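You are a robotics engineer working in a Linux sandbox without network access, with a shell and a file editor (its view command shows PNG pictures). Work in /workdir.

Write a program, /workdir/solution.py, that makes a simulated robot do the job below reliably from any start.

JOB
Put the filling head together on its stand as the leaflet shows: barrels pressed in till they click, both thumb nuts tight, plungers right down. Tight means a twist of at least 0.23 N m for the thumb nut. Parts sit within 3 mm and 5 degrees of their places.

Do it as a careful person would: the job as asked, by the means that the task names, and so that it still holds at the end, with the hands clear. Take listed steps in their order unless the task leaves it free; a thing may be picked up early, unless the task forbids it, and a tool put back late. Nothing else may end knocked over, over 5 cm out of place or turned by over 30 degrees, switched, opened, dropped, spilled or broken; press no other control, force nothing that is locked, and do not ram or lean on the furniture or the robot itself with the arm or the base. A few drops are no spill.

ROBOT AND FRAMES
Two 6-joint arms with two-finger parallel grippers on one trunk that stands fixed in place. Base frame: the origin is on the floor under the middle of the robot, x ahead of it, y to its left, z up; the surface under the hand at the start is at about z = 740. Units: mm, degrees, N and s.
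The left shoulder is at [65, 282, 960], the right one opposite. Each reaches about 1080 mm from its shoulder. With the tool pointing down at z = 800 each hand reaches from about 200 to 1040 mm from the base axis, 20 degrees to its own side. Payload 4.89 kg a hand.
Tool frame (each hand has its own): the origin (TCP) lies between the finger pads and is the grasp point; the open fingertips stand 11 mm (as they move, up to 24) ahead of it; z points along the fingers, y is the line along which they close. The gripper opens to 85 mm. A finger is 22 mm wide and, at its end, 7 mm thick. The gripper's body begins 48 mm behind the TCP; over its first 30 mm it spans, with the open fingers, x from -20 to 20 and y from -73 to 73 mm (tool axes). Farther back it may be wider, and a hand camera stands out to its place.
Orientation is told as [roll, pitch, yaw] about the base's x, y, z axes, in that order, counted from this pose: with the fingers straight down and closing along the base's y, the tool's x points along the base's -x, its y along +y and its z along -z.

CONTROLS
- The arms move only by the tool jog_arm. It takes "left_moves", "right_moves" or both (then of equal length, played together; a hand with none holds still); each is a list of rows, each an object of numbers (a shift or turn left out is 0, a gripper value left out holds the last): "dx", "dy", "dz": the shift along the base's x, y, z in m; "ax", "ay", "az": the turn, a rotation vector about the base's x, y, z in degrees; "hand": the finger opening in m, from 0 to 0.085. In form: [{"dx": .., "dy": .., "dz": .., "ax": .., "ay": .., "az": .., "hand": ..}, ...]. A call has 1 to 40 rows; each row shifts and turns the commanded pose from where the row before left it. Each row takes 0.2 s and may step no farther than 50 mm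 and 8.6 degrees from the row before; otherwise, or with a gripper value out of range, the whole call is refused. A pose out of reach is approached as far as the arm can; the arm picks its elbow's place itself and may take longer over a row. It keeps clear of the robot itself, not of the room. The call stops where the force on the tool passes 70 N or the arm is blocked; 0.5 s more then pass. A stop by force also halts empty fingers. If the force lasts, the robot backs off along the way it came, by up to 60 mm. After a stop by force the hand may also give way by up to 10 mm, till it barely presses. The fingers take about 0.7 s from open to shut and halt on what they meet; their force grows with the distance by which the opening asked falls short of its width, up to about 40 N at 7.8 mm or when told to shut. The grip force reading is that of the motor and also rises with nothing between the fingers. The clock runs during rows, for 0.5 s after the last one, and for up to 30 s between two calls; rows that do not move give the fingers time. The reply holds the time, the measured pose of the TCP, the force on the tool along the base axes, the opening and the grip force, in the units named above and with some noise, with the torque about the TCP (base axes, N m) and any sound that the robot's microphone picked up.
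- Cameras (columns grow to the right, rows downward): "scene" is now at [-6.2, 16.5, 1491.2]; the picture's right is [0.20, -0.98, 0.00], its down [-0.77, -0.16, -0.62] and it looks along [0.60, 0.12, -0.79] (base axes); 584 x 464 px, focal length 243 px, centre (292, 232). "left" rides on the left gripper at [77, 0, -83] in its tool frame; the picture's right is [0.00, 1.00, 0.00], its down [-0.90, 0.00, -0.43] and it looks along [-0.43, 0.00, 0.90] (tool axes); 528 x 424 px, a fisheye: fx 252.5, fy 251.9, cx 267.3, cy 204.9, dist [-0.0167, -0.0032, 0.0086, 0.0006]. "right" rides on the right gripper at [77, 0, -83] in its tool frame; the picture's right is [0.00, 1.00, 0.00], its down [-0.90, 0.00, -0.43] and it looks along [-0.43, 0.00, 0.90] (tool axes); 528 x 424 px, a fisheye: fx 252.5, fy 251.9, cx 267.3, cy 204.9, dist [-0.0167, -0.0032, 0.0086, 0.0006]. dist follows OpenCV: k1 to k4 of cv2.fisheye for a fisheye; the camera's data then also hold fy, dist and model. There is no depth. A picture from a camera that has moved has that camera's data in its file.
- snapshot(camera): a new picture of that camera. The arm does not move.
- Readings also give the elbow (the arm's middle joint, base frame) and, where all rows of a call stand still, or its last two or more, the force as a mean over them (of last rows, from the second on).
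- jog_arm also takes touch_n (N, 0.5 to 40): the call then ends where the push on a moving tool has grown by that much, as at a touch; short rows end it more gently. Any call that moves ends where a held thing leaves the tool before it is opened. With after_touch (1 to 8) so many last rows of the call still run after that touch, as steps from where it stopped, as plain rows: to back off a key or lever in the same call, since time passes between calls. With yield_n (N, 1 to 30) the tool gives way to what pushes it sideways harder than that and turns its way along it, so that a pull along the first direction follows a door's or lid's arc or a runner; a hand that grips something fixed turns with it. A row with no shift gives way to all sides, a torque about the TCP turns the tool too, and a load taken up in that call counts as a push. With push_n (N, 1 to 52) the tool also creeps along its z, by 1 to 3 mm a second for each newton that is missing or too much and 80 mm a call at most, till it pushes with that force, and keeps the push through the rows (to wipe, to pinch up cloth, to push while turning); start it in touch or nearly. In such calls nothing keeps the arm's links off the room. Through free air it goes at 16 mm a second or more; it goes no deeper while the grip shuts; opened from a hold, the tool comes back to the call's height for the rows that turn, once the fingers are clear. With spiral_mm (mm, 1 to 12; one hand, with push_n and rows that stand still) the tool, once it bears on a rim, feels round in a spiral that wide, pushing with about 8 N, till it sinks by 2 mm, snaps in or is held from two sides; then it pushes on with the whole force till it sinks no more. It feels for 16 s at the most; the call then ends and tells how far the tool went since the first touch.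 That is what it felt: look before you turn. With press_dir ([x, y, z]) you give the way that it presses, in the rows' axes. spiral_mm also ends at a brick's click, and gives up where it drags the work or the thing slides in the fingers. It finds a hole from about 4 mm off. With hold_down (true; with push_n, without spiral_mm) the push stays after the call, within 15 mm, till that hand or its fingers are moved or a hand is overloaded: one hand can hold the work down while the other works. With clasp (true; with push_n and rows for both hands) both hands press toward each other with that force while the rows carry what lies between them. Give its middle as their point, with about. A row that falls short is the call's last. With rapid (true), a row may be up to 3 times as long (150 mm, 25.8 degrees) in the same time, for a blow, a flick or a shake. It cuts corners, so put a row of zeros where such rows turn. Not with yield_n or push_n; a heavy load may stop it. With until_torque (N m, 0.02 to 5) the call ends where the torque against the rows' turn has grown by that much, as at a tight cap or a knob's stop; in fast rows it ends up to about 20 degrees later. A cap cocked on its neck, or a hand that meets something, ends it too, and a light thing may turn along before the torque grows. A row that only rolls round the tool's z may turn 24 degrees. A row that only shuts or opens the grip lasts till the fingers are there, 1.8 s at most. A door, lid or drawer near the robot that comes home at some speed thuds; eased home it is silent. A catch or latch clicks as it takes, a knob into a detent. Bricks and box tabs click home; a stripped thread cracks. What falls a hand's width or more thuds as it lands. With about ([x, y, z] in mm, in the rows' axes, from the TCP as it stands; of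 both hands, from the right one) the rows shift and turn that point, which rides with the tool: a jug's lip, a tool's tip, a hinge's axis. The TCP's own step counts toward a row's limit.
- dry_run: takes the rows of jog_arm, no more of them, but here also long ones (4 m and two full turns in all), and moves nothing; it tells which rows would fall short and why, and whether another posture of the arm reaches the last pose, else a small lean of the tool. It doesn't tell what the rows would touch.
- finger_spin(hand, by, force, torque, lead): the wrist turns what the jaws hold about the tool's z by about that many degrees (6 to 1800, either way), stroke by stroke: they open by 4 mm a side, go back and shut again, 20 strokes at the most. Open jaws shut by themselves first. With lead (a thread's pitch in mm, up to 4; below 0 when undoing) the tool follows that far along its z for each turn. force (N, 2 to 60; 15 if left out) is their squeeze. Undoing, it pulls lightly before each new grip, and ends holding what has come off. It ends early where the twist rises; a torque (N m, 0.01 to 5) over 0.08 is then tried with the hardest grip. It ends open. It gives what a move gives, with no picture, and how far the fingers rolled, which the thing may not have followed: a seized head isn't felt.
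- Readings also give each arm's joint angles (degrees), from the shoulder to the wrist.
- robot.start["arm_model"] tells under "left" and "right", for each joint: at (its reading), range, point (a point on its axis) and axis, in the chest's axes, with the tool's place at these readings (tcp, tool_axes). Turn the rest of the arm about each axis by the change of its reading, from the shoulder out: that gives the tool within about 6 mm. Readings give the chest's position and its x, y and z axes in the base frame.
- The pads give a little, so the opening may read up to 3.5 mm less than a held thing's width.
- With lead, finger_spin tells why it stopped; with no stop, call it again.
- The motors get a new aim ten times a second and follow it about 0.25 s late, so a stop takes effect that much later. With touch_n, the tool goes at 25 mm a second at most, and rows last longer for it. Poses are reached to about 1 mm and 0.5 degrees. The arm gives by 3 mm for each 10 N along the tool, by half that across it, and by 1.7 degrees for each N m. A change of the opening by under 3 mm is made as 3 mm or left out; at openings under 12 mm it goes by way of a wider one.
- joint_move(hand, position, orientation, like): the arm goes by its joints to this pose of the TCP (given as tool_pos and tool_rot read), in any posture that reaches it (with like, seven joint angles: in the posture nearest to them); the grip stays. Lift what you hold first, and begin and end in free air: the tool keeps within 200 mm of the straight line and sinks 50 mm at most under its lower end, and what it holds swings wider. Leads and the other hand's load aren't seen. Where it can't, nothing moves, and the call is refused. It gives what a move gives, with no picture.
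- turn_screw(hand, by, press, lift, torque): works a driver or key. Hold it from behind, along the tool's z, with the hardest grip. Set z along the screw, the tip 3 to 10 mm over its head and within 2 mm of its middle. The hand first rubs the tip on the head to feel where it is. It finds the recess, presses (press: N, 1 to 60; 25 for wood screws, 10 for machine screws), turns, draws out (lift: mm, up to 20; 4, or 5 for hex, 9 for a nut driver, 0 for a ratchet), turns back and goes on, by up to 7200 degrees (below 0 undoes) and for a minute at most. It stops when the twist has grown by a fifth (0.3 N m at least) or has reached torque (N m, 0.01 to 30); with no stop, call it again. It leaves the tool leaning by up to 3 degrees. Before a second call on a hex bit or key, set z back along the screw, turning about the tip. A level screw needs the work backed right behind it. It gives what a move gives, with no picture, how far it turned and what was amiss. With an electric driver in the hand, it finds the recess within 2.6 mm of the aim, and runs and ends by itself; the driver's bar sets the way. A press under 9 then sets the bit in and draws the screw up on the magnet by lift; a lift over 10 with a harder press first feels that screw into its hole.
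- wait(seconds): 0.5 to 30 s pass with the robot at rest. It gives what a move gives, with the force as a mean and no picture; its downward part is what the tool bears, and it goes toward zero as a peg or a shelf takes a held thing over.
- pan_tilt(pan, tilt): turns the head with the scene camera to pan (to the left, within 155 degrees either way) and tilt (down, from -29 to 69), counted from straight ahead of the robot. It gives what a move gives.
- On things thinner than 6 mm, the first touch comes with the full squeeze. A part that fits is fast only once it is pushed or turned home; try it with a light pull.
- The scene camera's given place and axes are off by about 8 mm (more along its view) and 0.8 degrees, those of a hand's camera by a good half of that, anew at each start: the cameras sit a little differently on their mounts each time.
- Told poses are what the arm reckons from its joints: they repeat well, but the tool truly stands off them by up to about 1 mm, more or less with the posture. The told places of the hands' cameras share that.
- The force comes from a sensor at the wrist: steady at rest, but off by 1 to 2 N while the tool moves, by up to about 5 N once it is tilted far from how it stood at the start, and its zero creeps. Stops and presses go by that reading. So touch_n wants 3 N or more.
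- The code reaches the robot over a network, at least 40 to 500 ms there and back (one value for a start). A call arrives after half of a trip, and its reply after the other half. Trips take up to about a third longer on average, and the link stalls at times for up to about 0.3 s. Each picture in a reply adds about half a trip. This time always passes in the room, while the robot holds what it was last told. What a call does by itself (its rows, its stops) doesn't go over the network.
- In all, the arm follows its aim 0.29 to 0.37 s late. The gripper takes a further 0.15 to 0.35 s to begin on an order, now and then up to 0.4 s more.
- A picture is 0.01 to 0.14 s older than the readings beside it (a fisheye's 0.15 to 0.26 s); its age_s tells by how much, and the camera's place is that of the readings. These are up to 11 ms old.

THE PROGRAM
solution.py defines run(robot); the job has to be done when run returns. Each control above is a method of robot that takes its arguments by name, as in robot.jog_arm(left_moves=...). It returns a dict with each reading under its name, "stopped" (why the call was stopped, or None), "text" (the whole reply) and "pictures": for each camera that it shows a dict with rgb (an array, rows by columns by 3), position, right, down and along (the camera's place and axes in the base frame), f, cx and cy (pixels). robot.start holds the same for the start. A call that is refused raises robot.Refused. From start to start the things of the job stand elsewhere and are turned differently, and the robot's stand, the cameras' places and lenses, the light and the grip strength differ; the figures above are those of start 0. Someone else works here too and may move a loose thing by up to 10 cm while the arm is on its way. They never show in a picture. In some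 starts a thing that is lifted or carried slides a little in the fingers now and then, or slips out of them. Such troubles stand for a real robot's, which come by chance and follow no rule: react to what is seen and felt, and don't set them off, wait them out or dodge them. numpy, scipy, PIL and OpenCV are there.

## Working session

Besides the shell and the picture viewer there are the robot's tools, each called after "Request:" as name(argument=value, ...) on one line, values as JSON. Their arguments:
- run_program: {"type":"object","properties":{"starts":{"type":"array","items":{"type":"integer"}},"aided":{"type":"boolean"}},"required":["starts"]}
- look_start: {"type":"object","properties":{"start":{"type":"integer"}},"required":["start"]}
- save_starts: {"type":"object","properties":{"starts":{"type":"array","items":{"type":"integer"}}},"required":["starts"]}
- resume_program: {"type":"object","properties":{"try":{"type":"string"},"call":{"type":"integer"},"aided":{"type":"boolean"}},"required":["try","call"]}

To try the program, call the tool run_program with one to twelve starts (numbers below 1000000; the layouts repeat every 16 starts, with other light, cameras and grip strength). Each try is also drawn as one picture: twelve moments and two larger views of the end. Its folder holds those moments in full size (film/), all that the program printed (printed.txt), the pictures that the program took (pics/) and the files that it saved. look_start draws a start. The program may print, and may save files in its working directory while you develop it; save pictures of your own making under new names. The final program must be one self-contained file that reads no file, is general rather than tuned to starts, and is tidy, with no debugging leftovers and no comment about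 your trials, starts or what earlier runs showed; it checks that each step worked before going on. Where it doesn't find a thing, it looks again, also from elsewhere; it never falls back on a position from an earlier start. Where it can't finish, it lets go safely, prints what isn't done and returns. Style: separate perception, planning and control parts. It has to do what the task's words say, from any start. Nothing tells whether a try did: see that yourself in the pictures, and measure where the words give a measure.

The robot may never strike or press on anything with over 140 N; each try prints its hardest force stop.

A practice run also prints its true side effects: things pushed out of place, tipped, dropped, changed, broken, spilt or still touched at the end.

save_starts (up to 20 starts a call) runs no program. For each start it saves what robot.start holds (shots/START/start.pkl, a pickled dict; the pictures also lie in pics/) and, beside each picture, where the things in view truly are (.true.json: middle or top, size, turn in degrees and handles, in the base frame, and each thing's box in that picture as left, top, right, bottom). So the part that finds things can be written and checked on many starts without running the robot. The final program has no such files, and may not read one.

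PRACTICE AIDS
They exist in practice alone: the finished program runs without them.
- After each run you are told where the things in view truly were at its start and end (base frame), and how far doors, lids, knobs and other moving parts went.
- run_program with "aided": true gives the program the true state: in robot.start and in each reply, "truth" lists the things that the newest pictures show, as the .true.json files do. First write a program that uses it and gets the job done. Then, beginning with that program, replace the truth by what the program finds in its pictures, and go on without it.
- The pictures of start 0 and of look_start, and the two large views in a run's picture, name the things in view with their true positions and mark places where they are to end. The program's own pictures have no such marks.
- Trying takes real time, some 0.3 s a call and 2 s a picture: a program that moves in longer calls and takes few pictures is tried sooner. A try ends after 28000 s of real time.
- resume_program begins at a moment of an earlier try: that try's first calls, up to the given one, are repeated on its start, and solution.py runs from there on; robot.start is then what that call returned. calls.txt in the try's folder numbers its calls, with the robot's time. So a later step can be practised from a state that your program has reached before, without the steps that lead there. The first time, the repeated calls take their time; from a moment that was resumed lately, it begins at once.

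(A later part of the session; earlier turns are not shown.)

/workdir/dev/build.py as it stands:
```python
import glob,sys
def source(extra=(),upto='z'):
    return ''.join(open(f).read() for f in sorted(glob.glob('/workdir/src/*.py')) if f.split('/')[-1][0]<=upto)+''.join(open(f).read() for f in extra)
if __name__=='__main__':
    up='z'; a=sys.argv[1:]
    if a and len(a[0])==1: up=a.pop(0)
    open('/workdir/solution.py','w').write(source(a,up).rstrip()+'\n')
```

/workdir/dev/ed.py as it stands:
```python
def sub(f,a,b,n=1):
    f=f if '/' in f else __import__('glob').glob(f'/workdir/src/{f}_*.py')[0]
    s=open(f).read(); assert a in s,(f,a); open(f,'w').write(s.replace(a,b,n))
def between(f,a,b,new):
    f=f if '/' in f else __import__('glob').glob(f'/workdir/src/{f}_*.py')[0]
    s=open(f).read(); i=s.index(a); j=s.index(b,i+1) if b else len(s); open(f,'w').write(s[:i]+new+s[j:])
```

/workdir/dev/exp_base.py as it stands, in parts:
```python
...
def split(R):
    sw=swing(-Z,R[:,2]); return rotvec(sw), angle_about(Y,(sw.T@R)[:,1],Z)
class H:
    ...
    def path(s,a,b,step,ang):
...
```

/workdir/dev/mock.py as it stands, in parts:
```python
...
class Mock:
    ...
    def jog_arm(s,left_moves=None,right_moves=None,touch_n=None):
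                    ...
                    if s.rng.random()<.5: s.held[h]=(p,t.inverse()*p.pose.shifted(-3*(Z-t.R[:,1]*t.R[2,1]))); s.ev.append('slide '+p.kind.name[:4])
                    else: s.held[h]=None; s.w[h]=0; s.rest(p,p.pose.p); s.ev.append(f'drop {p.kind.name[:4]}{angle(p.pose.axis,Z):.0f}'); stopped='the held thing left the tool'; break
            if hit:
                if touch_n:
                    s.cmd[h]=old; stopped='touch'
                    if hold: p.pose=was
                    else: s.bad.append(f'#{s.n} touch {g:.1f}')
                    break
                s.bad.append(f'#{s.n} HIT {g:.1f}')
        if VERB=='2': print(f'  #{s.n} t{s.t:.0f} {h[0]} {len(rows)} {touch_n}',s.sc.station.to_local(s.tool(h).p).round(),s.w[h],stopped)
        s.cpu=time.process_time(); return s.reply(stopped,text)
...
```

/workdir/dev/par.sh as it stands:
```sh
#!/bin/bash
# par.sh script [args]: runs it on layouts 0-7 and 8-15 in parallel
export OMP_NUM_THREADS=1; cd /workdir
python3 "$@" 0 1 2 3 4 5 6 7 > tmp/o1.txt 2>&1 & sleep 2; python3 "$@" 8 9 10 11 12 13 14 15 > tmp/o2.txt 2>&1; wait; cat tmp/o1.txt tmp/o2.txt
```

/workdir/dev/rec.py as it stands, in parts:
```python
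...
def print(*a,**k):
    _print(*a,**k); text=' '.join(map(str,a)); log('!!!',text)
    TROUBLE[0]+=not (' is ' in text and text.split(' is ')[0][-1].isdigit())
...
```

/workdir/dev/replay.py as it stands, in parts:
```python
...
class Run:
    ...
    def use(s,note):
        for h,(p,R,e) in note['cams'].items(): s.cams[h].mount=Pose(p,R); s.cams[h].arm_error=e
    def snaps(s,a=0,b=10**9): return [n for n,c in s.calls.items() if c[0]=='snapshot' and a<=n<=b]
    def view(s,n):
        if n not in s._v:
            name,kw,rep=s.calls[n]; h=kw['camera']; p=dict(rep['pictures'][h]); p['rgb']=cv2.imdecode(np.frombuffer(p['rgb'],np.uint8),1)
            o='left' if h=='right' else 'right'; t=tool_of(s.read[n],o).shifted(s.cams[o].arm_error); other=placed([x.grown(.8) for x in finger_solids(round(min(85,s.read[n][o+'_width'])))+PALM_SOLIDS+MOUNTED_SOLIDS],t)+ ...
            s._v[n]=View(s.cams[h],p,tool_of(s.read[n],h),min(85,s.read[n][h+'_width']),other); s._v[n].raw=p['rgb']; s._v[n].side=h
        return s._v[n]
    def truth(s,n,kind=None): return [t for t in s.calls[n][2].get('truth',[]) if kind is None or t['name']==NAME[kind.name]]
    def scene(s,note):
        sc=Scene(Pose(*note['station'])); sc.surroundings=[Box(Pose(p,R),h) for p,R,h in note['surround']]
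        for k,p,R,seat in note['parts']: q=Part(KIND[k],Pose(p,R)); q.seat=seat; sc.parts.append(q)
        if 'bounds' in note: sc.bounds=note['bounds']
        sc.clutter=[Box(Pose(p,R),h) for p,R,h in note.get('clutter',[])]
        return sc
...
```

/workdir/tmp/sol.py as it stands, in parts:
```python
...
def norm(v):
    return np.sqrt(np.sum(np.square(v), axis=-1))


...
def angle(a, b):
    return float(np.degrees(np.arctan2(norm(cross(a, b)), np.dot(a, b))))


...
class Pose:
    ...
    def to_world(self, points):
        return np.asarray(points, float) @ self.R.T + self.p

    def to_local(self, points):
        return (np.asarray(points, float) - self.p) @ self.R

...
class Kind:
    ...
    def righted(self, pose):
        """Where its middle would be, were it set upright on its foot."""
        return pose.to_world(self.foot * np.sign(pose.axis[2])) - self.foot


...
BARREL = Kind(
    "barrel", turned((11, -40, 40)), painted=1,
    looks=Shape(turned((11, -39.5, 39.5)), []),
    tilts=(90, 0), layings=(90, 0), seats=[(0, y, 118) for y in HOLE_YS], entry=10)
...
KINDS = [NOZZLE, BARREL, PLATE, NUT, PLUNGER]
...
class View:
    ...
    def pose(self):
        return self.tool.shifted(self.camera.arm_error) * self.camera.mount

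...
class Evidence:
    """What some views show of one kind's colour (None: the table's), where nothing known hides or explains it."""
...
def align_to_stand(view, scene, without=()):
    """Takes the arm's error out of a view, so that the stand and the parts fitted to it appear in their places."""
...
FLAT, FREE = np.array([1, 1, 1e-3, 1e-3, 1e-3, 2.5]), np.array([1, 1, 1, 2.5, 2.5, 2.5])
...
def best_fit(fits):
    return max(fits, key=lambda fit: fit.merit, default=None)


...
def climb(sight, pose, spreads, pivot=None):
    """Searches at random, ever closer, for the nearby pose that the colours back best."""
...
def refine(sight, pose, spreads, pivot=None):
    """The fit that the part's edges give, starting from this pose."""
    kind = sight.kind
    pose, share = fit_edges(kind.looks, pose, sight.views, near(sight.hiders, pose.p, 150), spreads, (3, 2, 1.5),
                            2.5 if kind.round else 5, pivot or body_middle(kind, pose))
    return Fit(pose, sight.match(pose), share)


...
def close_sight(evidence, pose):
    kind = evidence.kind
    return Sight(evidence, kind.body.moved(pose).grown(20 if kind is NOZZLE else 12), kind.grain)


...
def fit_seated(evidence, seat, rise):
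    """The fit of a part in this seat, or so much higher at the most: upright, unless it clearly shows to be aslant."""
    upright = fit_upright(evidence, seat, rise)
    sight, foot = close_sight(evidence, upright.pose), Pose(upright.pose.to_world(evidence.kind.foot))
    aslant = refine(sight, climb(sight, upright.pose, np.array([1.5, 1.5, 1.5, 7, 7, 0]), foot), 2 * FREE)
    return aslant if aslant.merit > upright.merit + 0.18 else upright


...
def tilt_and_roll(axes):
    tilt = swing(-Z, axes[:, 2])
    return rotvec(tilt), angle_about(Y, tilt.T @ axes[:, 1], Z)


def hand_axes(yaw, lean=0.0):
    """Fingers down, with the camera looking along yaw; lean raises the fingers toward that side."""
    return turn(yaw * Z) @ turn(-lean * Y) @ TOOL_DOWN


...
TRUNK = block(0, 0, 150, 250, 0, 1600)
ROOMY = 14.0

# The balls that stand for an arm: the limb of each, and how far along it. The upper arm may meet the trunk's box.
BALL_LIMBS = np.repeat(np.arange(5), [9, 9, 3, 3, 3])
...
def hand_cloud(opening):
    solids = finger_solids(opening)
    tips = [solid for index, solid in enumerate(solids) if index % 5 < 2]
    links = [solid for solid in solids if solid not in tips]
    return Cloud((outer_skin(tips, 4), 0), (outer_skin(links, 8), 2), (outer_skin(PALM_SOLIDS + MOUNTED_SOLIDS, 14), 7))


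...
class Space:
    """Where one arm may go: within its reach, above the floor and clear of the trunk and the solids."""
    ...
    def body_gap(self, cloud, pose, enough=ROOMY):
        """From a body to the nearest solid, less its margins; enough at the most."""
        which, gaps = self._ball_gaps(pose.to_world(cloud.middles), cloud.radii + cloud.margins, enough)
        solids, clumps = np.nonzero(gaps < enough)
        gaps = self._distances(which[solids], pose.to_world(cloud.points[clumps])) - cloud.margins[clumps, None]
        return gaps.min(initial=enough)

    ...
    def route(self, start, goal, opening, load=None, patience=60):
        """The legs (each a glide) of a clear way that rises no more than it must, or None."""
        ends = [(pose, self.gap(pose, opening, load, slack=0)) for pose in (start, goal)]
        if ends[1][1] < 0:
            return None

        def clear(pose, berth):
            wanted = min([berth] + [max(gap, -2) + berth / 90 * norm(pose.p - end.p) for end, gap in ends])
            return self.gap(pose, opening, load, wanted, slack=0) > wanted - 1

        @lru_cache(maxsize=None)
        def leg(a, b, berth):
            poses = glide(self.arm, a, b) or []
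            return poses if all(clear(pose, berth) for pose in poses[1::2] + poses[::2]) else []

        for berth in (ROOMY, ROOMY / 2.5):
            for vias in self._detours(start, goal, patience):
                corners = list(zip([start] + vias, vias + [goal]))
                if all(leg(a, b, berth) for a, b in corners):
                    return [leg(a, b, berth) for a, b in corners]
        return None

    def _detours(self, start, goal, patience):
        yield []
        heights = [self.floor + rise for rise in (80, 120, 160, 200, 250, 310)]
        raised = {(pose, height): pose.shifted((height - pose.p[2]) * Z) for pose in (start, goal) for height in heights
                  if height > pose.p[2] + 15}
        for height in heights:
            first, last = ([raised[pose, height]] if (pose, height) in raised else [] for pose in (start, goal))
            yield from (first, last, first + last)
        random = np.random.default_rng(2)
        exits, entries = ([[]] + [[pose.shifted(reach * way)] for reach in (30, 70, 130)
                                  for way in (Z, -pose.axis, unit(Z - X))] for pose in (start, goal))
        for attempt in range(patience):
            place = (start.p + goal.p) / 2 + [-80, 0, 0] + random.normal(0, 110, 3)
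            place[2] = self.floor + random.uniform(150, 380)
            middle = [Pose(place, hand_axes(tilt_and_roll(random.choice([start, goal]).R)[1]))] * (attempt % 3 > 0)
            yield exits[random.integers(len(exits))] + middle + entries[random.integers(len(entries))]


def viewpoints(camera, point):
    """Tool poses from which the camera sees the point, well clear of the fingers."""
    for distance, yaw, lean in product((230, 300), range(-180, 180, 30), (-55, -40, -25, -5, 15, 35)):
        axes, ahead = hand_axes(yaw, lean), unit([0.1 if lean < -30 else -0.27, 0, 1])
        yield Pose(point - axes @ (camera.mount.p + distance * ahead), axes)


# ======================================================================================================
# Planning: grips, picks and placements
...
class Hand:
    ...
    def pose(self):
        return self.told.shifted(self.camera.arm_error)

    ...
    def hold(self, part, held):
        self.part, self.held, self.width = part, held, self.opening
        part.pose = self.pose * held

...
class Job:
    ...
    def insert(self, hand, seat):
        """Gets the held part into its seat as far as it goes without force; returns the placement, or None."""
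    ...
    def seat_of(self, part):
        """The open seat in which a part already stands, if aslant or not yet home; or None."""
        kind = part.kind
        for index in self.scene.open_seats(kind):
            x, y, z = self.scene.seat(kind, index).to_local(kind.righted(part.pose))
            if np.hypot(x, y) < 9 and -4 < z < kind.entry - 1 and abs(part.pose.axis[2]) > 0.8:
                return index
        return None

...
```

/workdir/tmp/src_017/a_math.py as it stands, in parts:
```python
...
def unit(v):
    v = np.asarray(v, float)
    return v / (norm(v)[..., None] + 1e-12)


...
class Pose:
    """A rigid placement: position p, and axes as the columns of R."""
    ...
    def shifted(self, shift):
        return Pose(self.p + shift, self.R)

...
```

```bash
cd /workdir && PYTHONPATH=dev python3 - <<'E'
from ed import *
between('l','''        for berth in (ROOMY, ROOMY / 2.5):''','def viewpoints(camera, point):','''        for berth in (ROOMY, ROOMY / 2.5):
            wanderings = self._wanderings(start, goal, lambda a, b: leg(a, b, berth))
            for vias in chain(self._overpasses(start, goal), islice(wanderings, patience)):
                corners = list(zip([start] + vias, vias + [goal]))
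                if all(leg(a, b, berth) for a, b in corners):
                    return [leg(a, b, berth) for a, b in corners]
        return None

    def _overpasses(self, start, goal):
        """Lists of poses to go by: none, and then the two ends raised ever higher."""
        yield []
        for height in self.floor + np.array([80, 120, 160, 200, 250, 310]):
            first, last = ([pose.shifted((height - pose.p[2]) * Z)] * int(height > pose.p[2] + 15) for pose in (start, goal))
            yield from (first, last, first + last)

    def _wanderings(self, start, goal, passable):
        """Lists of poses to go by: random trails that lead out from both ends, mostly with a pose in the open between."""
        exits, entries = [[start]], [[goal]]
        while True:
            for trails, sense in ((exits, 1), (entries, -1)):
                for _ in range(3):
                    trail = trails[RANDOM.integers(len(trails))][:RANDOM.integers(1, 3)]
                    way = RANDOM.choice([Z, -trail[0].axis, unit(Z - X)]) + RANDOM.normal(0, RANDOM.choice([0, 1, 2]), 3)
                    step = trail[-1].shifted(RANDOM.uniform(30, 130) * unit(way))
                    if passable(*(trail[-1], step)[::sense]):
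                        trails.append(trail + [step])
                        break
            place = np.r_[RANDOM.normal((start.p + goal.p)[:2] / 2 - [80, 0], 110), self.floor + RANDOM.uniform(150, 380)]
            middle = Pose(place, hand_axes(tilt_and_roll(RANDOM.choice([start, goal]).R)[1]))
            yield exits[-1][1:] + [middle] * int(RANDOM.random() < 0.6) + entries[-1][:0:-1]


''')
sub('l','ROOMY = 14.0\n','ROOMY = 14.0\nRANDOM = np.random.default_rng(2)\n')
E
sed -n 1,30p src/a_math.py
```

```text
"""Puts the filling head together on its stand: nozzles, barrels, guide plate, thumb nuts, plungers.

The file runs from geometry and models through perception and planning to control and the job itself.
Lengths are in mm and angles in degrees, in the robot's base frame unless a name says otherwise.
"""
import heapq
from collections import namedtuple
from contextlib import contextmanager
from copy import copy
from functools import cached_property, lru_cache
from itertools import product

import cv2
import numpy as np
from scipy.ndimage import gaussian_filter, map_coordinates
from scipy.spatial.transform import Rotation

# ======================================================================================================
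# Geometry
# ======================================================================================================

X, Y, Z = np.eye(3)
TOOL_DOWN = np.diag([-1.0, 1.0, -1.0])


def norm(v):
    return np.sqrt(np.sum(np.square(v), axis=-1))


def unit(v):
```

```bash
cd /workdir && PYTHONPATH=dev python3 - <<'E'
from ed import *
sub('a','from itertools import product','from itertools import chain, islice, product')
E
python3 dev/build.py && OMP_NUM_THREADS=1 python3 tmp/t100.py | tail -12 | grep -v np.float; OMP_NUM_THREADS=1 python3 dev/t_moved.py 1 1 2 5; (nohup dev/par.sh dev/t_moved.py 4 14 > tmp/moved.txt 2>&1 &) ; sleep 480; cat tmp/o1.txt tmp/o2.txt
```

```text
route True start gap 14.0
held gap 14.0 14.0
goal gap 14.0 [445.01 126.73 802.6 ] [-0.12  0.07 -0.99]
to park True park to goal True
..
............................................................................................................9 s16: ok nozzle at[-131.  137.   14.] gap2 tent215 t109 lay1 real24   
.....................................................................
```

```bash
cd /workdir && sleep 100; cat tmp/o1.txt tmp/o2.txt; echo; pgrep -f t_moved | wc -l; for s in 97 98 99 101 102 103 104 96; do echo == $s; grep -E "^(KNOCK|PUSH|push|straighten|TRUTH|!!!.*(longer|home yet|No ))|^fit_seated 3v barrel|^next_pick === barrel" runs/018_start$s/log.txt | sed -n '/KNOCK/,$p' | cut -c1-150 | head -22; done
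```

```text
..................................................................................5 s16: FAIL thumb nut at[ -21. -132.    9.] gap3 tent146 t591 lay1 real211   13x No thumb nut can be gripped as it lies.
.............................
..........................9 s16: ok nozzle at[-131.  137.   14.] gap2 tent215 t109 lay1 real24   
.....................................................................................

0
== 97
KNOCK 1 [1.0 0.0 0.0] 36.284589928419265 0.8124038404635848
TRUTH [('[-153 -108 20]', 1)]
fit_seated 3v barrel m0.68 s0.50 moved[20.6 -1.6 -6.3] 27.0deg err[-4.6 0.7 -7.4] tilt 27.0/27 (0.2s)
!!! Barrel 2 no longer sits right.
fit_seated 3v barrel m0.79 s0.59 moved[-0.5 0.1 0.3] 0.6deg err[-0.7 0.4 0.2] tilt 0.6/180 (0.1s)
fit_seated 3v barrel m0.80 s0.67 moved[0.0 -0.2 0.3] 0.5deg err[-0.1 0.1 0.3] tilt 0.5/180 (0.2s)
next_pick === barrel left direct=True at[21 -44 112] slant0 w22 c0.0 open38 lean27 camz0.0 lift1 (1.7s)
straighten True part-seat [0.1 -1.3 -1.9] (0.0s)
TRUTH [('[-56 5 14]', 153), ('[0 -94 156]', 0)]
push left [-56 34 38] by[-0 -24 0] lean30 (20.3s)
PUSH thumb nut [-53 6 10]
TRUTH [('[-58 -9 14]', 155), ('[0 -94 156]', 0)]
TRUTH [('[-205 -158 8]', 180), ('[0 -94 156]', 0)]
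TRUTH [('[-206 -151 14]', 90), ('[0 -94 156]', 0)]
TRUTH [('[-205 -149 8]', 0), ('[0 -94 156]', 0)]
== 98
KNOCK 0 [1.0 0.0 0.0] 44.659957516089904 0.8602325267041924
TRUTH [('[-309 -151 5]', 0)]
fit_seated 3v barrel m0.65 s0.46 moved[21.5 -0.5 -7.6] 27.8deg err[-3.9 -1.0 -9.2] tilt 27.8/28 (0.2s)
!!! Barrel 1 no longer sits right.
fit_seated 3v barrel m0.80 s0.61 moved[-0.3 -0.4 0.2] 0.6deg err[-0.7 0.1 -0.4] tilt 0.6/0 (0.2s)
fit_seated 3v barrel m0.75 s0.63 moved[0.3 -0.0 0.0] 0.3deg err[-0.1 0.5 -0.6] tilt 0.3/0 (0.2s)
next_pick === barrel left direct=True at[21 -1 110] slant45 w22 c0.7 open38 lean27 camz-0.7 lift1 (0.9s)
straighten True part-seat [1.3 0.5 -1.2] (0.0s)
TRUTH [('[-70 -228 9]', 0), ('[0 -95 157]', 0)]
== 99
KNOCK 0 [1.0 0.0 0.0] 32.36329343020752 0.7141428428542906
TRUTH [('[-275 -201 4]', 0)]
fit_seated 3v barrel m0.65 s0.50 moved[18.6 0.6 -4.5] 22.7deg err[-2.1 0.5 -6.7] tilt 22.7/22 (0.2s)
!!! Barrel 1 no longer sits right.
fit_seated 3v barrel m0.73 s0.70 moved[-0.3 -0.1 0.3] 0.4deg err[-0.0 -0.2 0.1] tilt 0.4/180 (0.2s)
fit_seated 3v barrel m0.75 s0.64 moved[-0.4 -0.2 0.1] 0.6deg err[-0.1 -0.3 -0.1] tilt 0.6/0 (0.2s)
next_pick === barrel left direct=True at[19 1 113] slant0 w22 c0.0 open38 lean23 camz0.0 lift1 (0.9s)
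straighten True part-seat [0.0 -2.2 -1.8] (0.0s)
TRUTH [('[-205 -200 8]', 0), ('[-0 -94 156]', 0)]
== 101
KNOCK 1 [1.0 0.0 0.0] 30.8534744969237 0.6403124237433062
TRUTH [('[-275 249 5]', 0)]
fit_seated 3v barrel m0.79 s0.64 moved[-0.7 -0.0 0.4] 0.1deg err[-0.6 0.3 -0.1] tilt 0.1/0 (0.2s)
fit_seated 3v barrel m0.72 s0.51 moved[20.0 -0.5 -4.2] 25.0deg err[-2.9 -0.2 -6.8] tilt 25.0/25 (0.2s)
!!! Barrel 2 no longer sits right.
fit_seated 3v barrel m0.78 s0.70 moved[-0.1 -0.2 0.3] 0.3deg err[-0.1 0.1 -0.2] tilt 0.3/0 (0.2s)
next_pick === barrel right direct=True at[20 -43 114] slant0 w22 c0.0 open38 lean25 camz0.0 lift1 (0.6s)
straighten True part-seat [0.2 -0.7 -0.3] (0.0s)
!!! The barrel isn't home yet.
next_pick === barrel right direct=True at[12 -44 120] slant0 w22 c0.0 open38 lean15 camz0.0 lift1 (0.7s)
straighten True part-seat [-0.5 0.2 2.7] (0.0s)
TRUTH [('[-276 249 5]', 0)]
fit_seated 3v barrel m0.81 s0.67 moved[-0.1 0.5 0.2] 0.6deg err[0.1 0.8 -0.3] tilt 0.6/0 (0.1s)
fit_seated 3v barrel m0.78 s0.65 moved[0.5 0.4 0.3] 0.5deg err[0.6 -0.3 -0.3] tilt 0.5/0 (0.1s)
fit_seated 3v barrel m0.80 s0.62 moved[0.0 -0.1 0.1] 0.2deg err[0.1 0.2 -0.4] tilt 0.2/0 (0.1s)
TRUTH [('[-114 89 19]', 90), ('[-0 -94 157]', 0)]
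push left [-114 66 45] by[0 24 0] lean0 (9.1s)
PUSH thumb nut [-114 89 19]
TRUTH [('[-117 112 9]', 0), ('[-0 -94 157]', 0)]
== 102
KNOCK 0 [1.0 0.0 0.0] 47.030334780024326 0.9999999999999772
TRUTH [('[-274 -400 5]', 0)]
fit_seated 3v barrel m0.63 s0.65 moved[21.7 0.0 -10.7] 34.2deg err[-8.3 0.2 -12.5] tilt 34.2/146 (0.1s)
!!! Barrel 1 no longer sits right.
fit_seated 3v barrel m0.79 s0.63 moved[-0.2 0.3 0.3] 0.4deg err[-0.2 0.5 -0.5] tilt 0.4/0 (0.1s)
fit_seated 3v barrel m0.79 s0.69 moved[-0.4 -0.0 0.3] 0.4deg err[-0.4 0.2 -0.6] tilt 0.4/0 (0.2s)
!!! No barrel can be gripped as it lies.
push None (0.6s)
TRUTH [('[30 -0 120]', 146), ('[-0 -42 119]', 0), ('[0 42 119]', 0)]
next_pick === barrel left direct=True at[29 0 119] slant0 w22 c0.0 open38 lean34 camz0.0 lift1 (0.8s)
straighten True part-seat [-0.5 0.5 7.1] (0.0s)
!!! The barrel isn't home yet.
next_pick === barrel left direct=True at[8 1 117] slant0 w22 c0.0 open38 lean12 camz0.0 lift1 (1.0s)
straighten True part-seat [-0.6 -1.0 0.6] (0.0s)
== 103
KNOCK 1 [-1.0 -0.0 -0.0] 36.56734638192762 0.2449489742783619
TRUTH [('[-275 249 4]', 0)]
fit_seated 3v barrel m0.74 s0.65 moved[-0.4 -0.1 0.2] 0.4deg err[-0.5 -0.4 -0.2] tilt 0.4/0 (0.2s)
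fit_seated 3v barrel m0.69 s0.66 moved[0.1 0.2 0.3] 0.3deg err[0.0 -0.0 -0.1] tilt 0.3/0 (0.2s)
fit_seated 3v barrel m0.65 s0.52 moved[-18.0 -8.2 -6.0] 25.8deg err[3.9 0.6 -7.4] tilt 25.8/154 (0.2s)
!!! Barrel 2 no longer sits right.
next_pick === barrel right direct=True at[-18 -50 112] slant0 w22 c0.0 open38 lean26 camz0.0 lift1 (1.4s)
straighten True part-seat [0.1 -0.7 -1.7] (0.0s)
!!! The barrel isn't home yet.
next_pick === barrel right direct=True at[-11 -45 123] slant0 w22 c0.0 open38 lean11 camz0.0 lift1 (0.7s)
TRUTH [('[-13 61 158]', 15), ('[0 -94 156]', 0)]
== 104
KNOCK 1 [1.0 0.0 0.0] 26.864248740434263 0.8485281374238791
TRUTH [('[-275 -299 4]', 0)]
fit_seated 3v barrel m0.72 s0.42 moved[16.1 1.0 -1.0] 18.8deg err[-1.1 0.5 -4.0] tilt 18.8/18 (0.2s)
!!! Barrel 2 no longer sits right.
fit_seated 3v barrel m0.76 s0.53 moved[-0.2 -0.2 -0.0] 0.5deg err[-0.5 0.2 0.0] tilt 0.5/0 (0.1s)
fit_seated 3v barrel m0.72 s0.55 moved[-0.0 -0.2 0.0] 0.7deg err[-0.3 0.3 0.0] tilt 0.7/0 (0.1s)
next_pick === barrel right direct=True at[16 -41 117] slant0 w22 c0.0 open38 lean19 camz0.0 lift1 (0.9s)
straighten True part-seat [0.2 0.1 0.5] (0.0s)
!!! The barrel isn't home yet.
next_pick === barrel right direct=True at[10 -43 120] slant0 w22 c0.0 open38 lean10 camz0.0 lift1 (0.6s)
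straighten True part-seat [-0.6 -0.3 1.8] (0.0s)
!!! The barrel isn't home yet.
next_pick === barrel right direct=True at[4 -43 119] slant0 w22 c0.0 open38 lean5 camz0.0 lift1 (0.6s)
straighten True part-seat [-1.4 -0.8 1.3] (0.0s)
== 96
KNOCK 0 [-1.0 0.0 -0.0] 37.64344585598836 0.29999999999998295
TRUTH [('[-120 -0 20]', 0)]
TRUTH [('[-239 -350 4]', 0)]
fit_seated 3v barrel m0.74 s0.67 moved[-0.2 -0.0 0.3] 0.4deg err[-0.1 0.1 0.2] tilt 0.4/0 (0.2s)
fit_seated 3v barrel m0.76 s0.57 moved[-0.3 -0.2 0.2] 0.1deg err[-0.2 -0.1 0.1] tilt 0.1/0 (0.2s)
fit_seated 3v barrel m0.00 s0.13 moved[-0.7 0.2 -0.6] 1.4deg err[-0.6 -41.7 -0.8] tilt 1.4/0 (0.2s)
!!! Barrel 1 no longer sits right.
TRUTH [('[-70 65 11]', 90), ('[-0 42 118]', 0), ('[-0 -42 118]', 0)]
next_pick === barrel left direct=True at[-71 65 11] slant55 w22 c1.9 open28 lean36 camz-0.8 lift1 (0.9s)
TRUTH [('[-205 -201 11]', 90), ('[-0 42 118]', 0), ('[-0 -42 118]', 0)]
!!! Nozzle 1 no longer sits right.
TRUTH [('[1 -0 68]', 22), ('[-0 42 61]', 0), ('[-0 -42 61]', 0)]
TRUTH [('[1 -0 67]', 20), ('[-0 42 61]', 0), ('[-0 -42 61]', 0)]
TRUTH [('[1 -0 67]', 21), ('[-0 42 61]', 0), ('[-0 -42 61]', 0)]
TRUTH [('[-206 195 10]', 72), ('[-0 42 61]', 0), ('[-0 -42 61]', 0)]
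next_pick === barrel right direct=True at[-205 -201 11] slant55 w22 c0.3 open38 lean35 camz-0.8 lift1 (0.4s)
```

```bash
cd /workdir && cat > tmp/tas.py <<'E'
import sys; sys.path.insert(0,'/workdir/dev')
from replay import *
for run in sys.argv[1:]:
    r=Run(run); last=None
    for n,name,note in r.notes:
        if name!='fit_seated' or note['result'] is None: continue
        pose=Pose(*note['result']); a=angle(pose.axis,Z)
        if 3<a<177:
            r.use(note); sc=r.scene(note); p=min([p for p in sc.parts if p.kind is BARREL],key=lambda p:norm(p.pose.p-pose.p))
            if norm(p.pose.p-pose.p)>40: continue
            seat=min([sc.seat(BARREL,i) for i in range(3)],key=lambda s:norm(s.p-pose.p)); snaps=r.snaps(n-8,n)[-4:]
            V=[align_to_stand(r.view(x),sc,[p]) for x in snaps]; T=[t for s in snaps for t in r.truth(s,BARREL)]; t=min(T,key=lambda t:norm(pose.p-t['centre']))
            t0=time.time(); f=fit_seated(Evidence(BARREL,V,sc,[p]),seat,0 if p.seat is not None else 10)
            print(run[-3:],n,len(V),f'm{f.match:.2f} s{f.share:.2f}',f.plausible,round(angle(f.pose.axis,Z),1),t['tilt'],'err',(f.pose.p-t['centre']).round(1),'foot',seat.to_local(BARREL.righted(f.pose)).round(1),f'{time.time()-t0:.1f}s')
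E
export OMP_NUM_THREADS=1; python3 tmp/tas.py 018_start{97,98,99,101,102,103,104}; PYTHONPATH=dev python3 - <<'E'
from ed import *
sub('e','''    sight, foot = close_sight(evidence, upright.pose), Pose(upright.pose.to_world(evidence.kind.foot))
    aslant = refine(sight, climb(sight, upright.pose, np.array([1.5, 1.5, 1.5, 7, 7, 0]), foot), 2 * FREE)
''','''    foot = Pose(upright.pose.to_world(evidence.kind.foot))
    pose = climb(close_sight(evidence, upright.pose), upright.pose, np.array([1.5, 1.5, 1.5, 7, 7, 0]), foot)
    sight = close_sight(evidence, pose)
    aslant = best_fit(refine(sight, start, 2 * FREE) for start in (pose, climb(sight, pose, np.array([3, 3, 4, 3, 3, 0]))))
''')
E
python3 dev/build.py; echo; python3 tmp/tas.py 018_start{97,98,99,101,102,103,104}; head -c 1500 dev/t_seat.py
```

```text
t97 200 4 m0.65 s0.51 True 27.1 27 err [-4.9  0.7 -8. ] foot [ 2.1  0.1 -2.5] 0.6s
t98 199 4 m0.63 s0.49 True 28.2 28 err [-4.3 -0.4 -9.2] foot [ 2.2 -0.7 -2.8] 0.6s
t99 191 4 m0.65 s0.50 True 22.7 22 err [-2.1  0.5 -6.7] foot [ 3.2  0.2 -1.4] 0.6s
101 175 4 m0.72 s0.51 True 25.0 25 err [-2.9 -0.2 -6.8] foot [ 3.1  0.2 -0.5] 0.6s
101 188 2 m0.82 s0.57 True 16.7 15 err [ 0.1 -0.3 -4.2] foot [0.7 0.9 1.1] 0.3s
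101 194 4 m0.82 s0.63 True 15.1 15 err [ 0.1 -0.2 -1.9] foot [1.6 0.2 3. ] 0.6s
102 178 4 m0.63 s0.65 True 34.2 146 err [ -8.3   0.2 -12.5] foot [-0.8  0.  -3.8] 0.5s
102 196 2 m0.74 s0.64 True 9.5 171 err [ 0.2 -0.2 -1.2] foot [ 1.6 -0.3  2.1] 0.3s
102 202 4 m0.73 s0.43 True 11.7 171 err [ 0.5  0.9 -3.5] foot [ 0.5 -0.7  0.2] 0.6s
103 160 4 m0.65 s0.52 True 25.8 154 err [ 3.9  0.6 -7.4] foot [-2.  -1.4 -2.1] 0.6s
103 173 2 m0.72 s0.29 True 10.4 171 err [  4.7  -7.  -17. ] foot [-3.5 -8.   2. ] 0.3s
103 178 4 m0.65 s0.41 True 11.1 171 err [  3.4   0.8 -13.4] foot [-4.3 -0.3  5.8] 0.7s
104 199 4 m0.72 s0.42 True 18.8 18 err [-1.1  0.5 -4. ] foot [3.3 0.4 1.1] 0.6s
104 212 2 m0.85 s0.57 True 10.9 11 err [ 0.2 -0.5 -0.7] foot [ 2.9 -1.1  2. ] 0.3s
104 216 4 m0.83 s0.55 True 10.4 11 err [ 0.2 -0.   0.3] foot [ 3.2 -1.2  3. ] 0.6s
104 227 2 m0.84 s0.59 True 4.7 4 err [ 0.1 -0.4  0.4] foot [ 1.2 -1.8  1.5] 0.3s
104 231 4 m0.84 s0.54 True 4.6 4 err [ 0.2 -0.4  0.5] foot [ 1.4 -2.   1.6] 0.7s

t97 200 4 m0.76 s0.53 True 27.2 27 err [-0.3  0.4  0.8] foot [ 6.6 -0.3  6.3] 0.8s
t98 199 4 m0.75 s0.47 True 25.0 28 err [ 2.  -0.1 -1.5] foot [10.5 -0.2  3.9] 0.7s
t99 191 4 m0.72 s0.62 True 21.6 22 err [0.4 0.3 0.1] foot [6.4 0.5 5.1] 0.7s
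101 175 4 m0.79 s0.63 True 25.1 25 err [ 0.1 -0.3 -0.4] foot [ 5.9 -0.2  5.9] 0.7s
101 188 2 m0.84 s0.55 True 13.8 15 err [ 1.6 -1.2 -1.9] foot [ 3.9 -1.8  2.8] 0.4s
101 194 4 m0.81 s0.70 True 15.2 15 err [ 0.7 -0.3  0.2] foot [2.2 0.1 5.2] 0.7s
102 178 4 m0.81 s0.62 True 34.0 146 err [-0.1  0.2 -0.5] foot [ 7.6 -0.5  8.2] 0.7s
102 196 2 m0.73 s0.64 True 9.5 171 err [ 0.2 -0.2 -1.2] foot [ 1.6 -0.3  2.1] 0.4s
102 202 4 m0.75 s0.45 True 7.1 171 err [ 1.4 -0.3 -2.7] foot [4.5 0.1 0.4] 0.7s
103 160 4 m0.75 s0.63 True 25.3 154 err [ 0.3 -1.   0.5] foot [-5.7 -3.2  5.8] 0.7s
103 173 2 m0.76 s0.35 True 11.7 171 err [ 2.9 -8.3 -8.2] foot [-4.8 -8.3 11. ] 0.4s
103 178 4 m0.71 s0.39 True 8.1 171 err [ 1.  -0.9 -6.6] foot [-8.4 -3.5 12.2] 0.8s
104 199 4 m0.75 s0.51 True 17.5 18 err [ 0.2  0.1 -0.6] foot [ 5.4 -0.5  4.2] 0.8s
104 212 2 m0.85 s0.57 True 10.9 11 err [ 0.2 -0.5 -0.7] foot [ 2.9 -1.1  2. ] 0.4s
104 216 4 m0.89 s0.51 True 8.8 11 err [ 2.1 -2.7 -0.1] foot [ 6.9 -6.   2.4] 0.8s
104 227 2 m0.86 s0.59 True 4.7 4 err [ 0.1 -0.4  0.4] foot [ 1.2 -1.8  1.5] 0.4s
104 231 4 m0.86 s0.54 True 4.6 4 err [ 0.2 -0.4  0.5] foot [ 1.4 -2.   1.6] 0.9s
"""replays the checks of fitted parts, with a leaning fit beside the upright one"""
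from replay import *
import re
for name in sys.argv[1:]:
    r=Run(name); log=[l for l in open(f'/workdir/runs/{name}/log.txt') if l.startswith('fit_upright')]
    for (n,what,note),line in zip([x for x in r.notes if x[1]=='fit_upright'],log):
        nv=int(line.split()[1][0]); kind=[k for k in KINDS if line.split('v ',1)[1].startswith(k.name)][0]
        r.use(note); sc=r.scene(note); res=Pose(*note['result'])
        part=min([p for p in sc.parts if p.kind is kind],key=lambda p:norm(p.pose.p-res.p))
        seat=min([sc.seat(kind,i) for i in range(len(kind.seats))],key=lambda s:norm(s.p-res.p))
        r._v={}; views=[align_to_stand(r.view(k),sc,[part]) for k in r.snaps(0,n)[-nv:]]
        ev=Evidence(kind,views,sc,[part]); t=time.process_time(); f=fit_upright(ev,seat,kind.entry)
        sight=close_sight(ev,f.pose); g=refine(sight,climb(sight,f.pose,np.array([1.5,1.5,1.5,6,6,0])),2*FREE)
        print(name[-7:],kind.name[-6:],nv,f'up m{f.match:.2f} s{f.share:.2f} d{norm(f.pose.p-seat.p):.1f} a{angle(f.pose.axis,Z):.1f} | lean m{g.match:.2f} s{g.share:.2f} d{norm(g.pose.p-seat.p):.1f} a{angle(g.pose.axis,Z):.1f} gain {g.merit-f.merit:.2f}',line.split('tilt')[1].split()[0])
```

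```bash
cd /workdir && PYTHONPATH=dev python3 - <<'E'
from ed import *
sub('o','if np.hypot(x, y) < 9 and -4 < z < kind.entry - 1 and','if np.hypot(x, y) < 12 and -4 < z < kind.entry + 3 and')
E
python3 dev/build.py; cat > dev/t_seat.py <<'E'
"""replays the checks of fitted parts; prints those that don't pass and the gain of the leaning fit"""
from replay import *
gains=[]
_fu=sol.fit_upright; UP=[0]
def fu(*a): UP[0]=_fu(*a); return UP[0]
sol.fit_upright=fu; _bf=sol.best_fit; AS=[0]
def bf(f): AS[0]=_bf(f); return AS[0]
sol.best_fit=bf
for name in sys.argv[1:]:
    r=Run(name); log=[l for l in open(f'/workdir/runs/{name}/log.txt') if l.startswith(('fit_seated','fit_upright'))]
    for (n,what,note),line in zip([x for x in r.notes if x[1] in('fit_seated','fit_upright')],log):
        nv=int(line.split()[1][0]); kind=[k for k in KINDS if line.split('v ',1)[1].startswith(k.name)][0]
        r.use(note); sc=r.scene(note); res=Pose(*note['result'])
        if angle(res.axis,Z)>3: continue
        part=min([p for p in sc.parts if p.kind is kind],key=lambda p:norm(p.pose.p-res.p))
        seat=min([sc.seat(kind,i) for i in range(len(kind.seats))],key=lambda s:norm(s.p-res.p))
        r._v={}; views=[align_to_stand(r.view(k),sc,[part]) for k in r.snaps(0,n)[-nv:]]
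        f=fit_seated(Evidence(kind,views,sc,[part]),seat,kind.entry); gains.append(AS[0].merit-UP[0].merit)
        if not(f.sound and norm(f.pose.p-seat.p)<2.5 and angle(f.pose.axis,Z)<5) or gains[-1]>.12:
            print(name[-7:],kind.name[-6:],nv,f'm{f.match:.2f} s{f.share:.2f} d{norm(f.pose.p-seat.p):.1f} a{angle(f.pose.axis,Z):.1f} gain {gains[-1]:.2f} lean d{norm(AS[0].pose.p-seat.p):.1f} a{angle(AS[0].pose.axis,Z):.1f}',line.split('err')[-1].strip())
print(len(gains),np.percentile(gains,[50,90,99,100]).round(2))
E
export OMP_NUM_THREADS=1; cd runs; A=$(ls -d 015_* | tr '\n' ' '); B=$(ls -d 017_* | tr '\n' ' '); cd ..; (timeout 550 python3 dev/t_seat.py $A > tmp/o1.txt 2>&1 &) ; timeout 550 python3 dev/t_seat.py $B > tmp/o2.txt 2>&1; sleep 5; cat tmp/o1.txt tmp/o2.txt
```

```text
start42 nozzle 2 m0.88 s0.48 d5.2 a15.0 gain 0.30 lean d5.2 a15.0 [-0.7 -1.7 0.1] tilt 0.7/14 (0.1s)
start42 nozzle 4 m0.90 s0.56 d5.2 a15.7 gain 0.30 lean d5.2 a15.7 [-1.4 0.4 -2.9] tilt 2.3/14 (0.1s)
122 [0.01 0.05 0.25 0.3 ]
147 [0.01 0.05 0.09 0.11]
```

```bash
cd /workdir; timeout 575 dev/par.sh dev/mock.py trouble5 | cut -c1-260; cat tmp/o1.txt tmp/o2.txt | wc -l; grep -h "isn't where" runs/01[2-8]*/printed.txt | sort | uniq -c
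```

```text
0: ok t1108 calls279 snaps90 lay2 single0/12 slowest2 real51 ['move nozz', 'drop nozz180', 'slide barr', 'slide barr', 'drop plun88', 'slide plun']  
1: ok t1371 calls369 snaps122 lay7 single0/12 slowest3 real74 ['move nozz', 'slide nozz', 'move barr', 'move barr', 'move thum', 'drop thum90', 'slide thum', 'slide thum'] ['#166 HIT -5.7', '#166 HIT -5.7', '#169 HIT -10.0', '#169 HIT -9.6', '#169 HIT -4.9'] 
2: ok t975 calls238 snaps78 lay1 single0/12 slowest3 real46 ['slide barr', 'slide barr']  
3: ok t1531 calls434 snaps151 lay8 single0/12 slowest2 real74 ['slide nozz', 'move nozz', 'drop barr0', 'drop barr0', 'move barr', 'move thum', 'drop guid90', 'drop thum90', 'move thum', 'slide plun'] ['#155 HIT -4.2', '#155 HIT -4.2'] 
4: ok t1141 calls301 snaps105 lay4 single0/12 slowest3 real56 ['slide nozz', 'move nozz', 'move nozz', 'move thum', 'drop guid0', 'move thum', 'move thum', 'move thum', 'slide plun', 'slide plun']  
5: ok t1163 calls298 snaps98 lay4 single0/12 slowest3 real64 ['drop plun88', 'drop plun88']  
6: ok t1186 calls311 snaps105 lay3 single0/12 slowest2 real60 ['slide guid', 'drop guid32', 'move thum', 'move thum', 'slide thum', 'drop plun88']  
7: ok t1342 calls366 snaps118 lay7 single0/12 slowest2 real62 ['move nozz', 'drop nozz180', 'slide nozz', 'drop nozz180', 'slide barr', 'drop thum180', 'drop thum180']  
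8: ok t950 calls241 snaps82 lay1 single0/12 slowest3 real36 ['move barr', 'move barr']  
9: ok t1145 calls296 snaps98 lay2 single0/12 slowest3 real56 ['move nozz', 'slide nozz', 'move nozz', 'move nozz', 'move barr', 'drop thum0', 'slide thum', 'drop plun88']  
10: ok t1309 calls347 snaps114 lay4 single0/12 slowest3 real70 ['move nozz', 'move nozz', 'drop nozz72', 'drop nozz90', 'drop barr0', 'move barr', 'move barr', 'move thum', 'slide thum', 'drop plun88', 'slide plun']  
11: ok t1022 calls262 snaps90 lay3 single0/12 slowest1 real34 ['slide nozz', 'move barr', 'drop thum90', 'move thum', 'slide thum']  
12: ok t1511 calls423 snaps144 lay7 single0/12 slowest4 real76 ['move nozz', 'drop nozz180', 'move barr', 'slide nozz', 'move barr', 'slide barr', 'slide barr', 'move thum', 'slide thum', 'drop thum0', 'drop thum0', 'move thum', 'move thum', 'move thum']  
13: ok t998 calls246 snaps80 lay2 single1/12 slowest3 real43 ['move nozz', 'slide nozz', 'slide nozz']  
14: ok t1191 calls316 snaps104 lay3 single0/12 slowest3 real75 ['drop nozz72', 'drop barr0', 'drop guid90', 'drop plun88', 'drop plun88', 'slide plun', 'move plun']  
15: ok t1091 calls273 snaps90 lay2 single0/12 slowest2 real56 ['move barr', 'slide barr', 'drop barr0']  
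16
      9 The barrel isn't where it was; looking for it.
      9 The guide plate isn't where it was; looking for it.
      2 The thumb nut isn't where it was; looking for it.
```

```bash
cd /workdir && python3 - <<'E'
s=open('dev/mock.py').read()
s=s.replace("s.bad.append(f'#{s.n} HIT {g:.1f}')","q=min(s.sc.parts,key=lambda p:1e9 if hold and p is hold[0] else Space(s.arm[h],p.solids,0).body_gap(hand_cloud(round(s.w[h])),t,50)); s.bad.append(f'#{s.n} HIT {g:.1f} {q.kind.name[:4]}{angle(q.pose.axis,Z):.0f}'+'S'*(q.seat is not None))")
open('dev/mock.py','w').write(s)
E
OMP_NUM_THREADS=1 timeout 400 python3 dev/mock.py trouble5 0 1 2 3 | cut -c1-400; grep -h -B3 -A14 "guide plate isn't where" runs/01[45]*/log.txt | grep -E "fit_again|find_parts|isn't" | cut -c1-140 | head -30
```

```text
0: ok t1104 calls279 snaps90 lay2 single0/12 slowest2 real46 ['move nozz', 'drop nozz180', 'slide barr', 'slide barr', 'drop plun88', 'slide plun']  
1: ok t1363 calls369 snaps122 lay7 single0/12 slowest2 real63 ['move nozz', 'slide nozz', 'move barr', 'move barr', 'move thum', 'drop thum90', 'slide thum', 'slide thum'] ['#166 HIT -5.7 barr0', '#166 HIT -5.7 barr0', '#169 HIT -10.0 barr0', '#169 HIT -9.6 barr0', '#169 HIT -4.9 barr0'] 
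2: ok t967 calls238 snaps78 lay1 single0/12 slowest3 real35 ['slide barr', 'slide barr']  
3: ok t1521 calls434 snaps151 lay8 single0/12 slowest1 real61 ['slide nozz', 'move nozz', 'drop barr0', 'drop barr0', 'move barr', 'move thum', 'drop guid90', 'drop thum90', 'move thum', 'slide plun'] ['#155 HIT -4.2 barr0', '#155 HIT -4.2 barr0'] 
```

```bash
cd /workdir && grep -c "isn't where" runs/01[2-8]*/printed.txt | grep -v ":0" | tr '\n' ' '; echo; for f in $(grep -l "guide plate isn't where" runs/01[2-8]*/log.txt); do echo $f; grep -B6 -A12 "guide plate isn't where" $f | grep -E "^(fit_again|find_parts|DROP|TRUTH)" | cut -c1-140 | head -4; done
```

```text
runs/012_start20/printed.txt:1 runs/013_start21/printed.txt:5 runs/014_start33/printed.txt:1 runs/014_start37/printed.txt:2 runs/015_start43/printed.txt:1 runs/015_start51/printed.txt:1 runs/016_start65/printed.txt:1 runs/016_start74/printed.txt:1 runs/016_start79/printed.txt:1 runs/017_start82/printed.txt:1 runs/017_start87/printed.txt:3 runs/017_start90/printed.txt:1 runs/018_start100/printed.txt:1 
runs/013_start21/log.txt
find_parts 3v guide plate [-309 -2 123]38 (35.5s)
TRUTH [('[-125 3 20]', 0)]
fit_again guide plate m0.00 s0.00 moved[0.0 0.0 0.0] 0.0deg err[-184.0 -5.5 102.8] tilt 37.7/0 (0.3s)
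find_parts 3v guide plate [-442 -12 114]63 (19.0s)
runs/016_start65/log.txt
TRUTH [('[-64 -46 13]', 5)]
fit_again guide plate m0.22 s0.15 moved[3.1 -0.3 -0.0] 7.7deg err[-100.6 34.7 178.8] tilt 24.8/5 (0.3s)
find_parts 3v guide plate [-63 -47 13]175 (3.6s)
TRUTH [('[-64 -46 13]', 5)]
runs/017_start87/log.txt
TRUTH [('[-70 67 17]', 124)]
fit_again guide plate m0.76 s0.16 moved[0.2 0.1 -0.0] 0.0deg err[0.9 0.7 3.2] tilt 129.7/124 (0.4s)
find_parts 3v guide plate [-69 65 20]48 (11.2s)
TRUTH [('[-70 67 17]', 124)]
```

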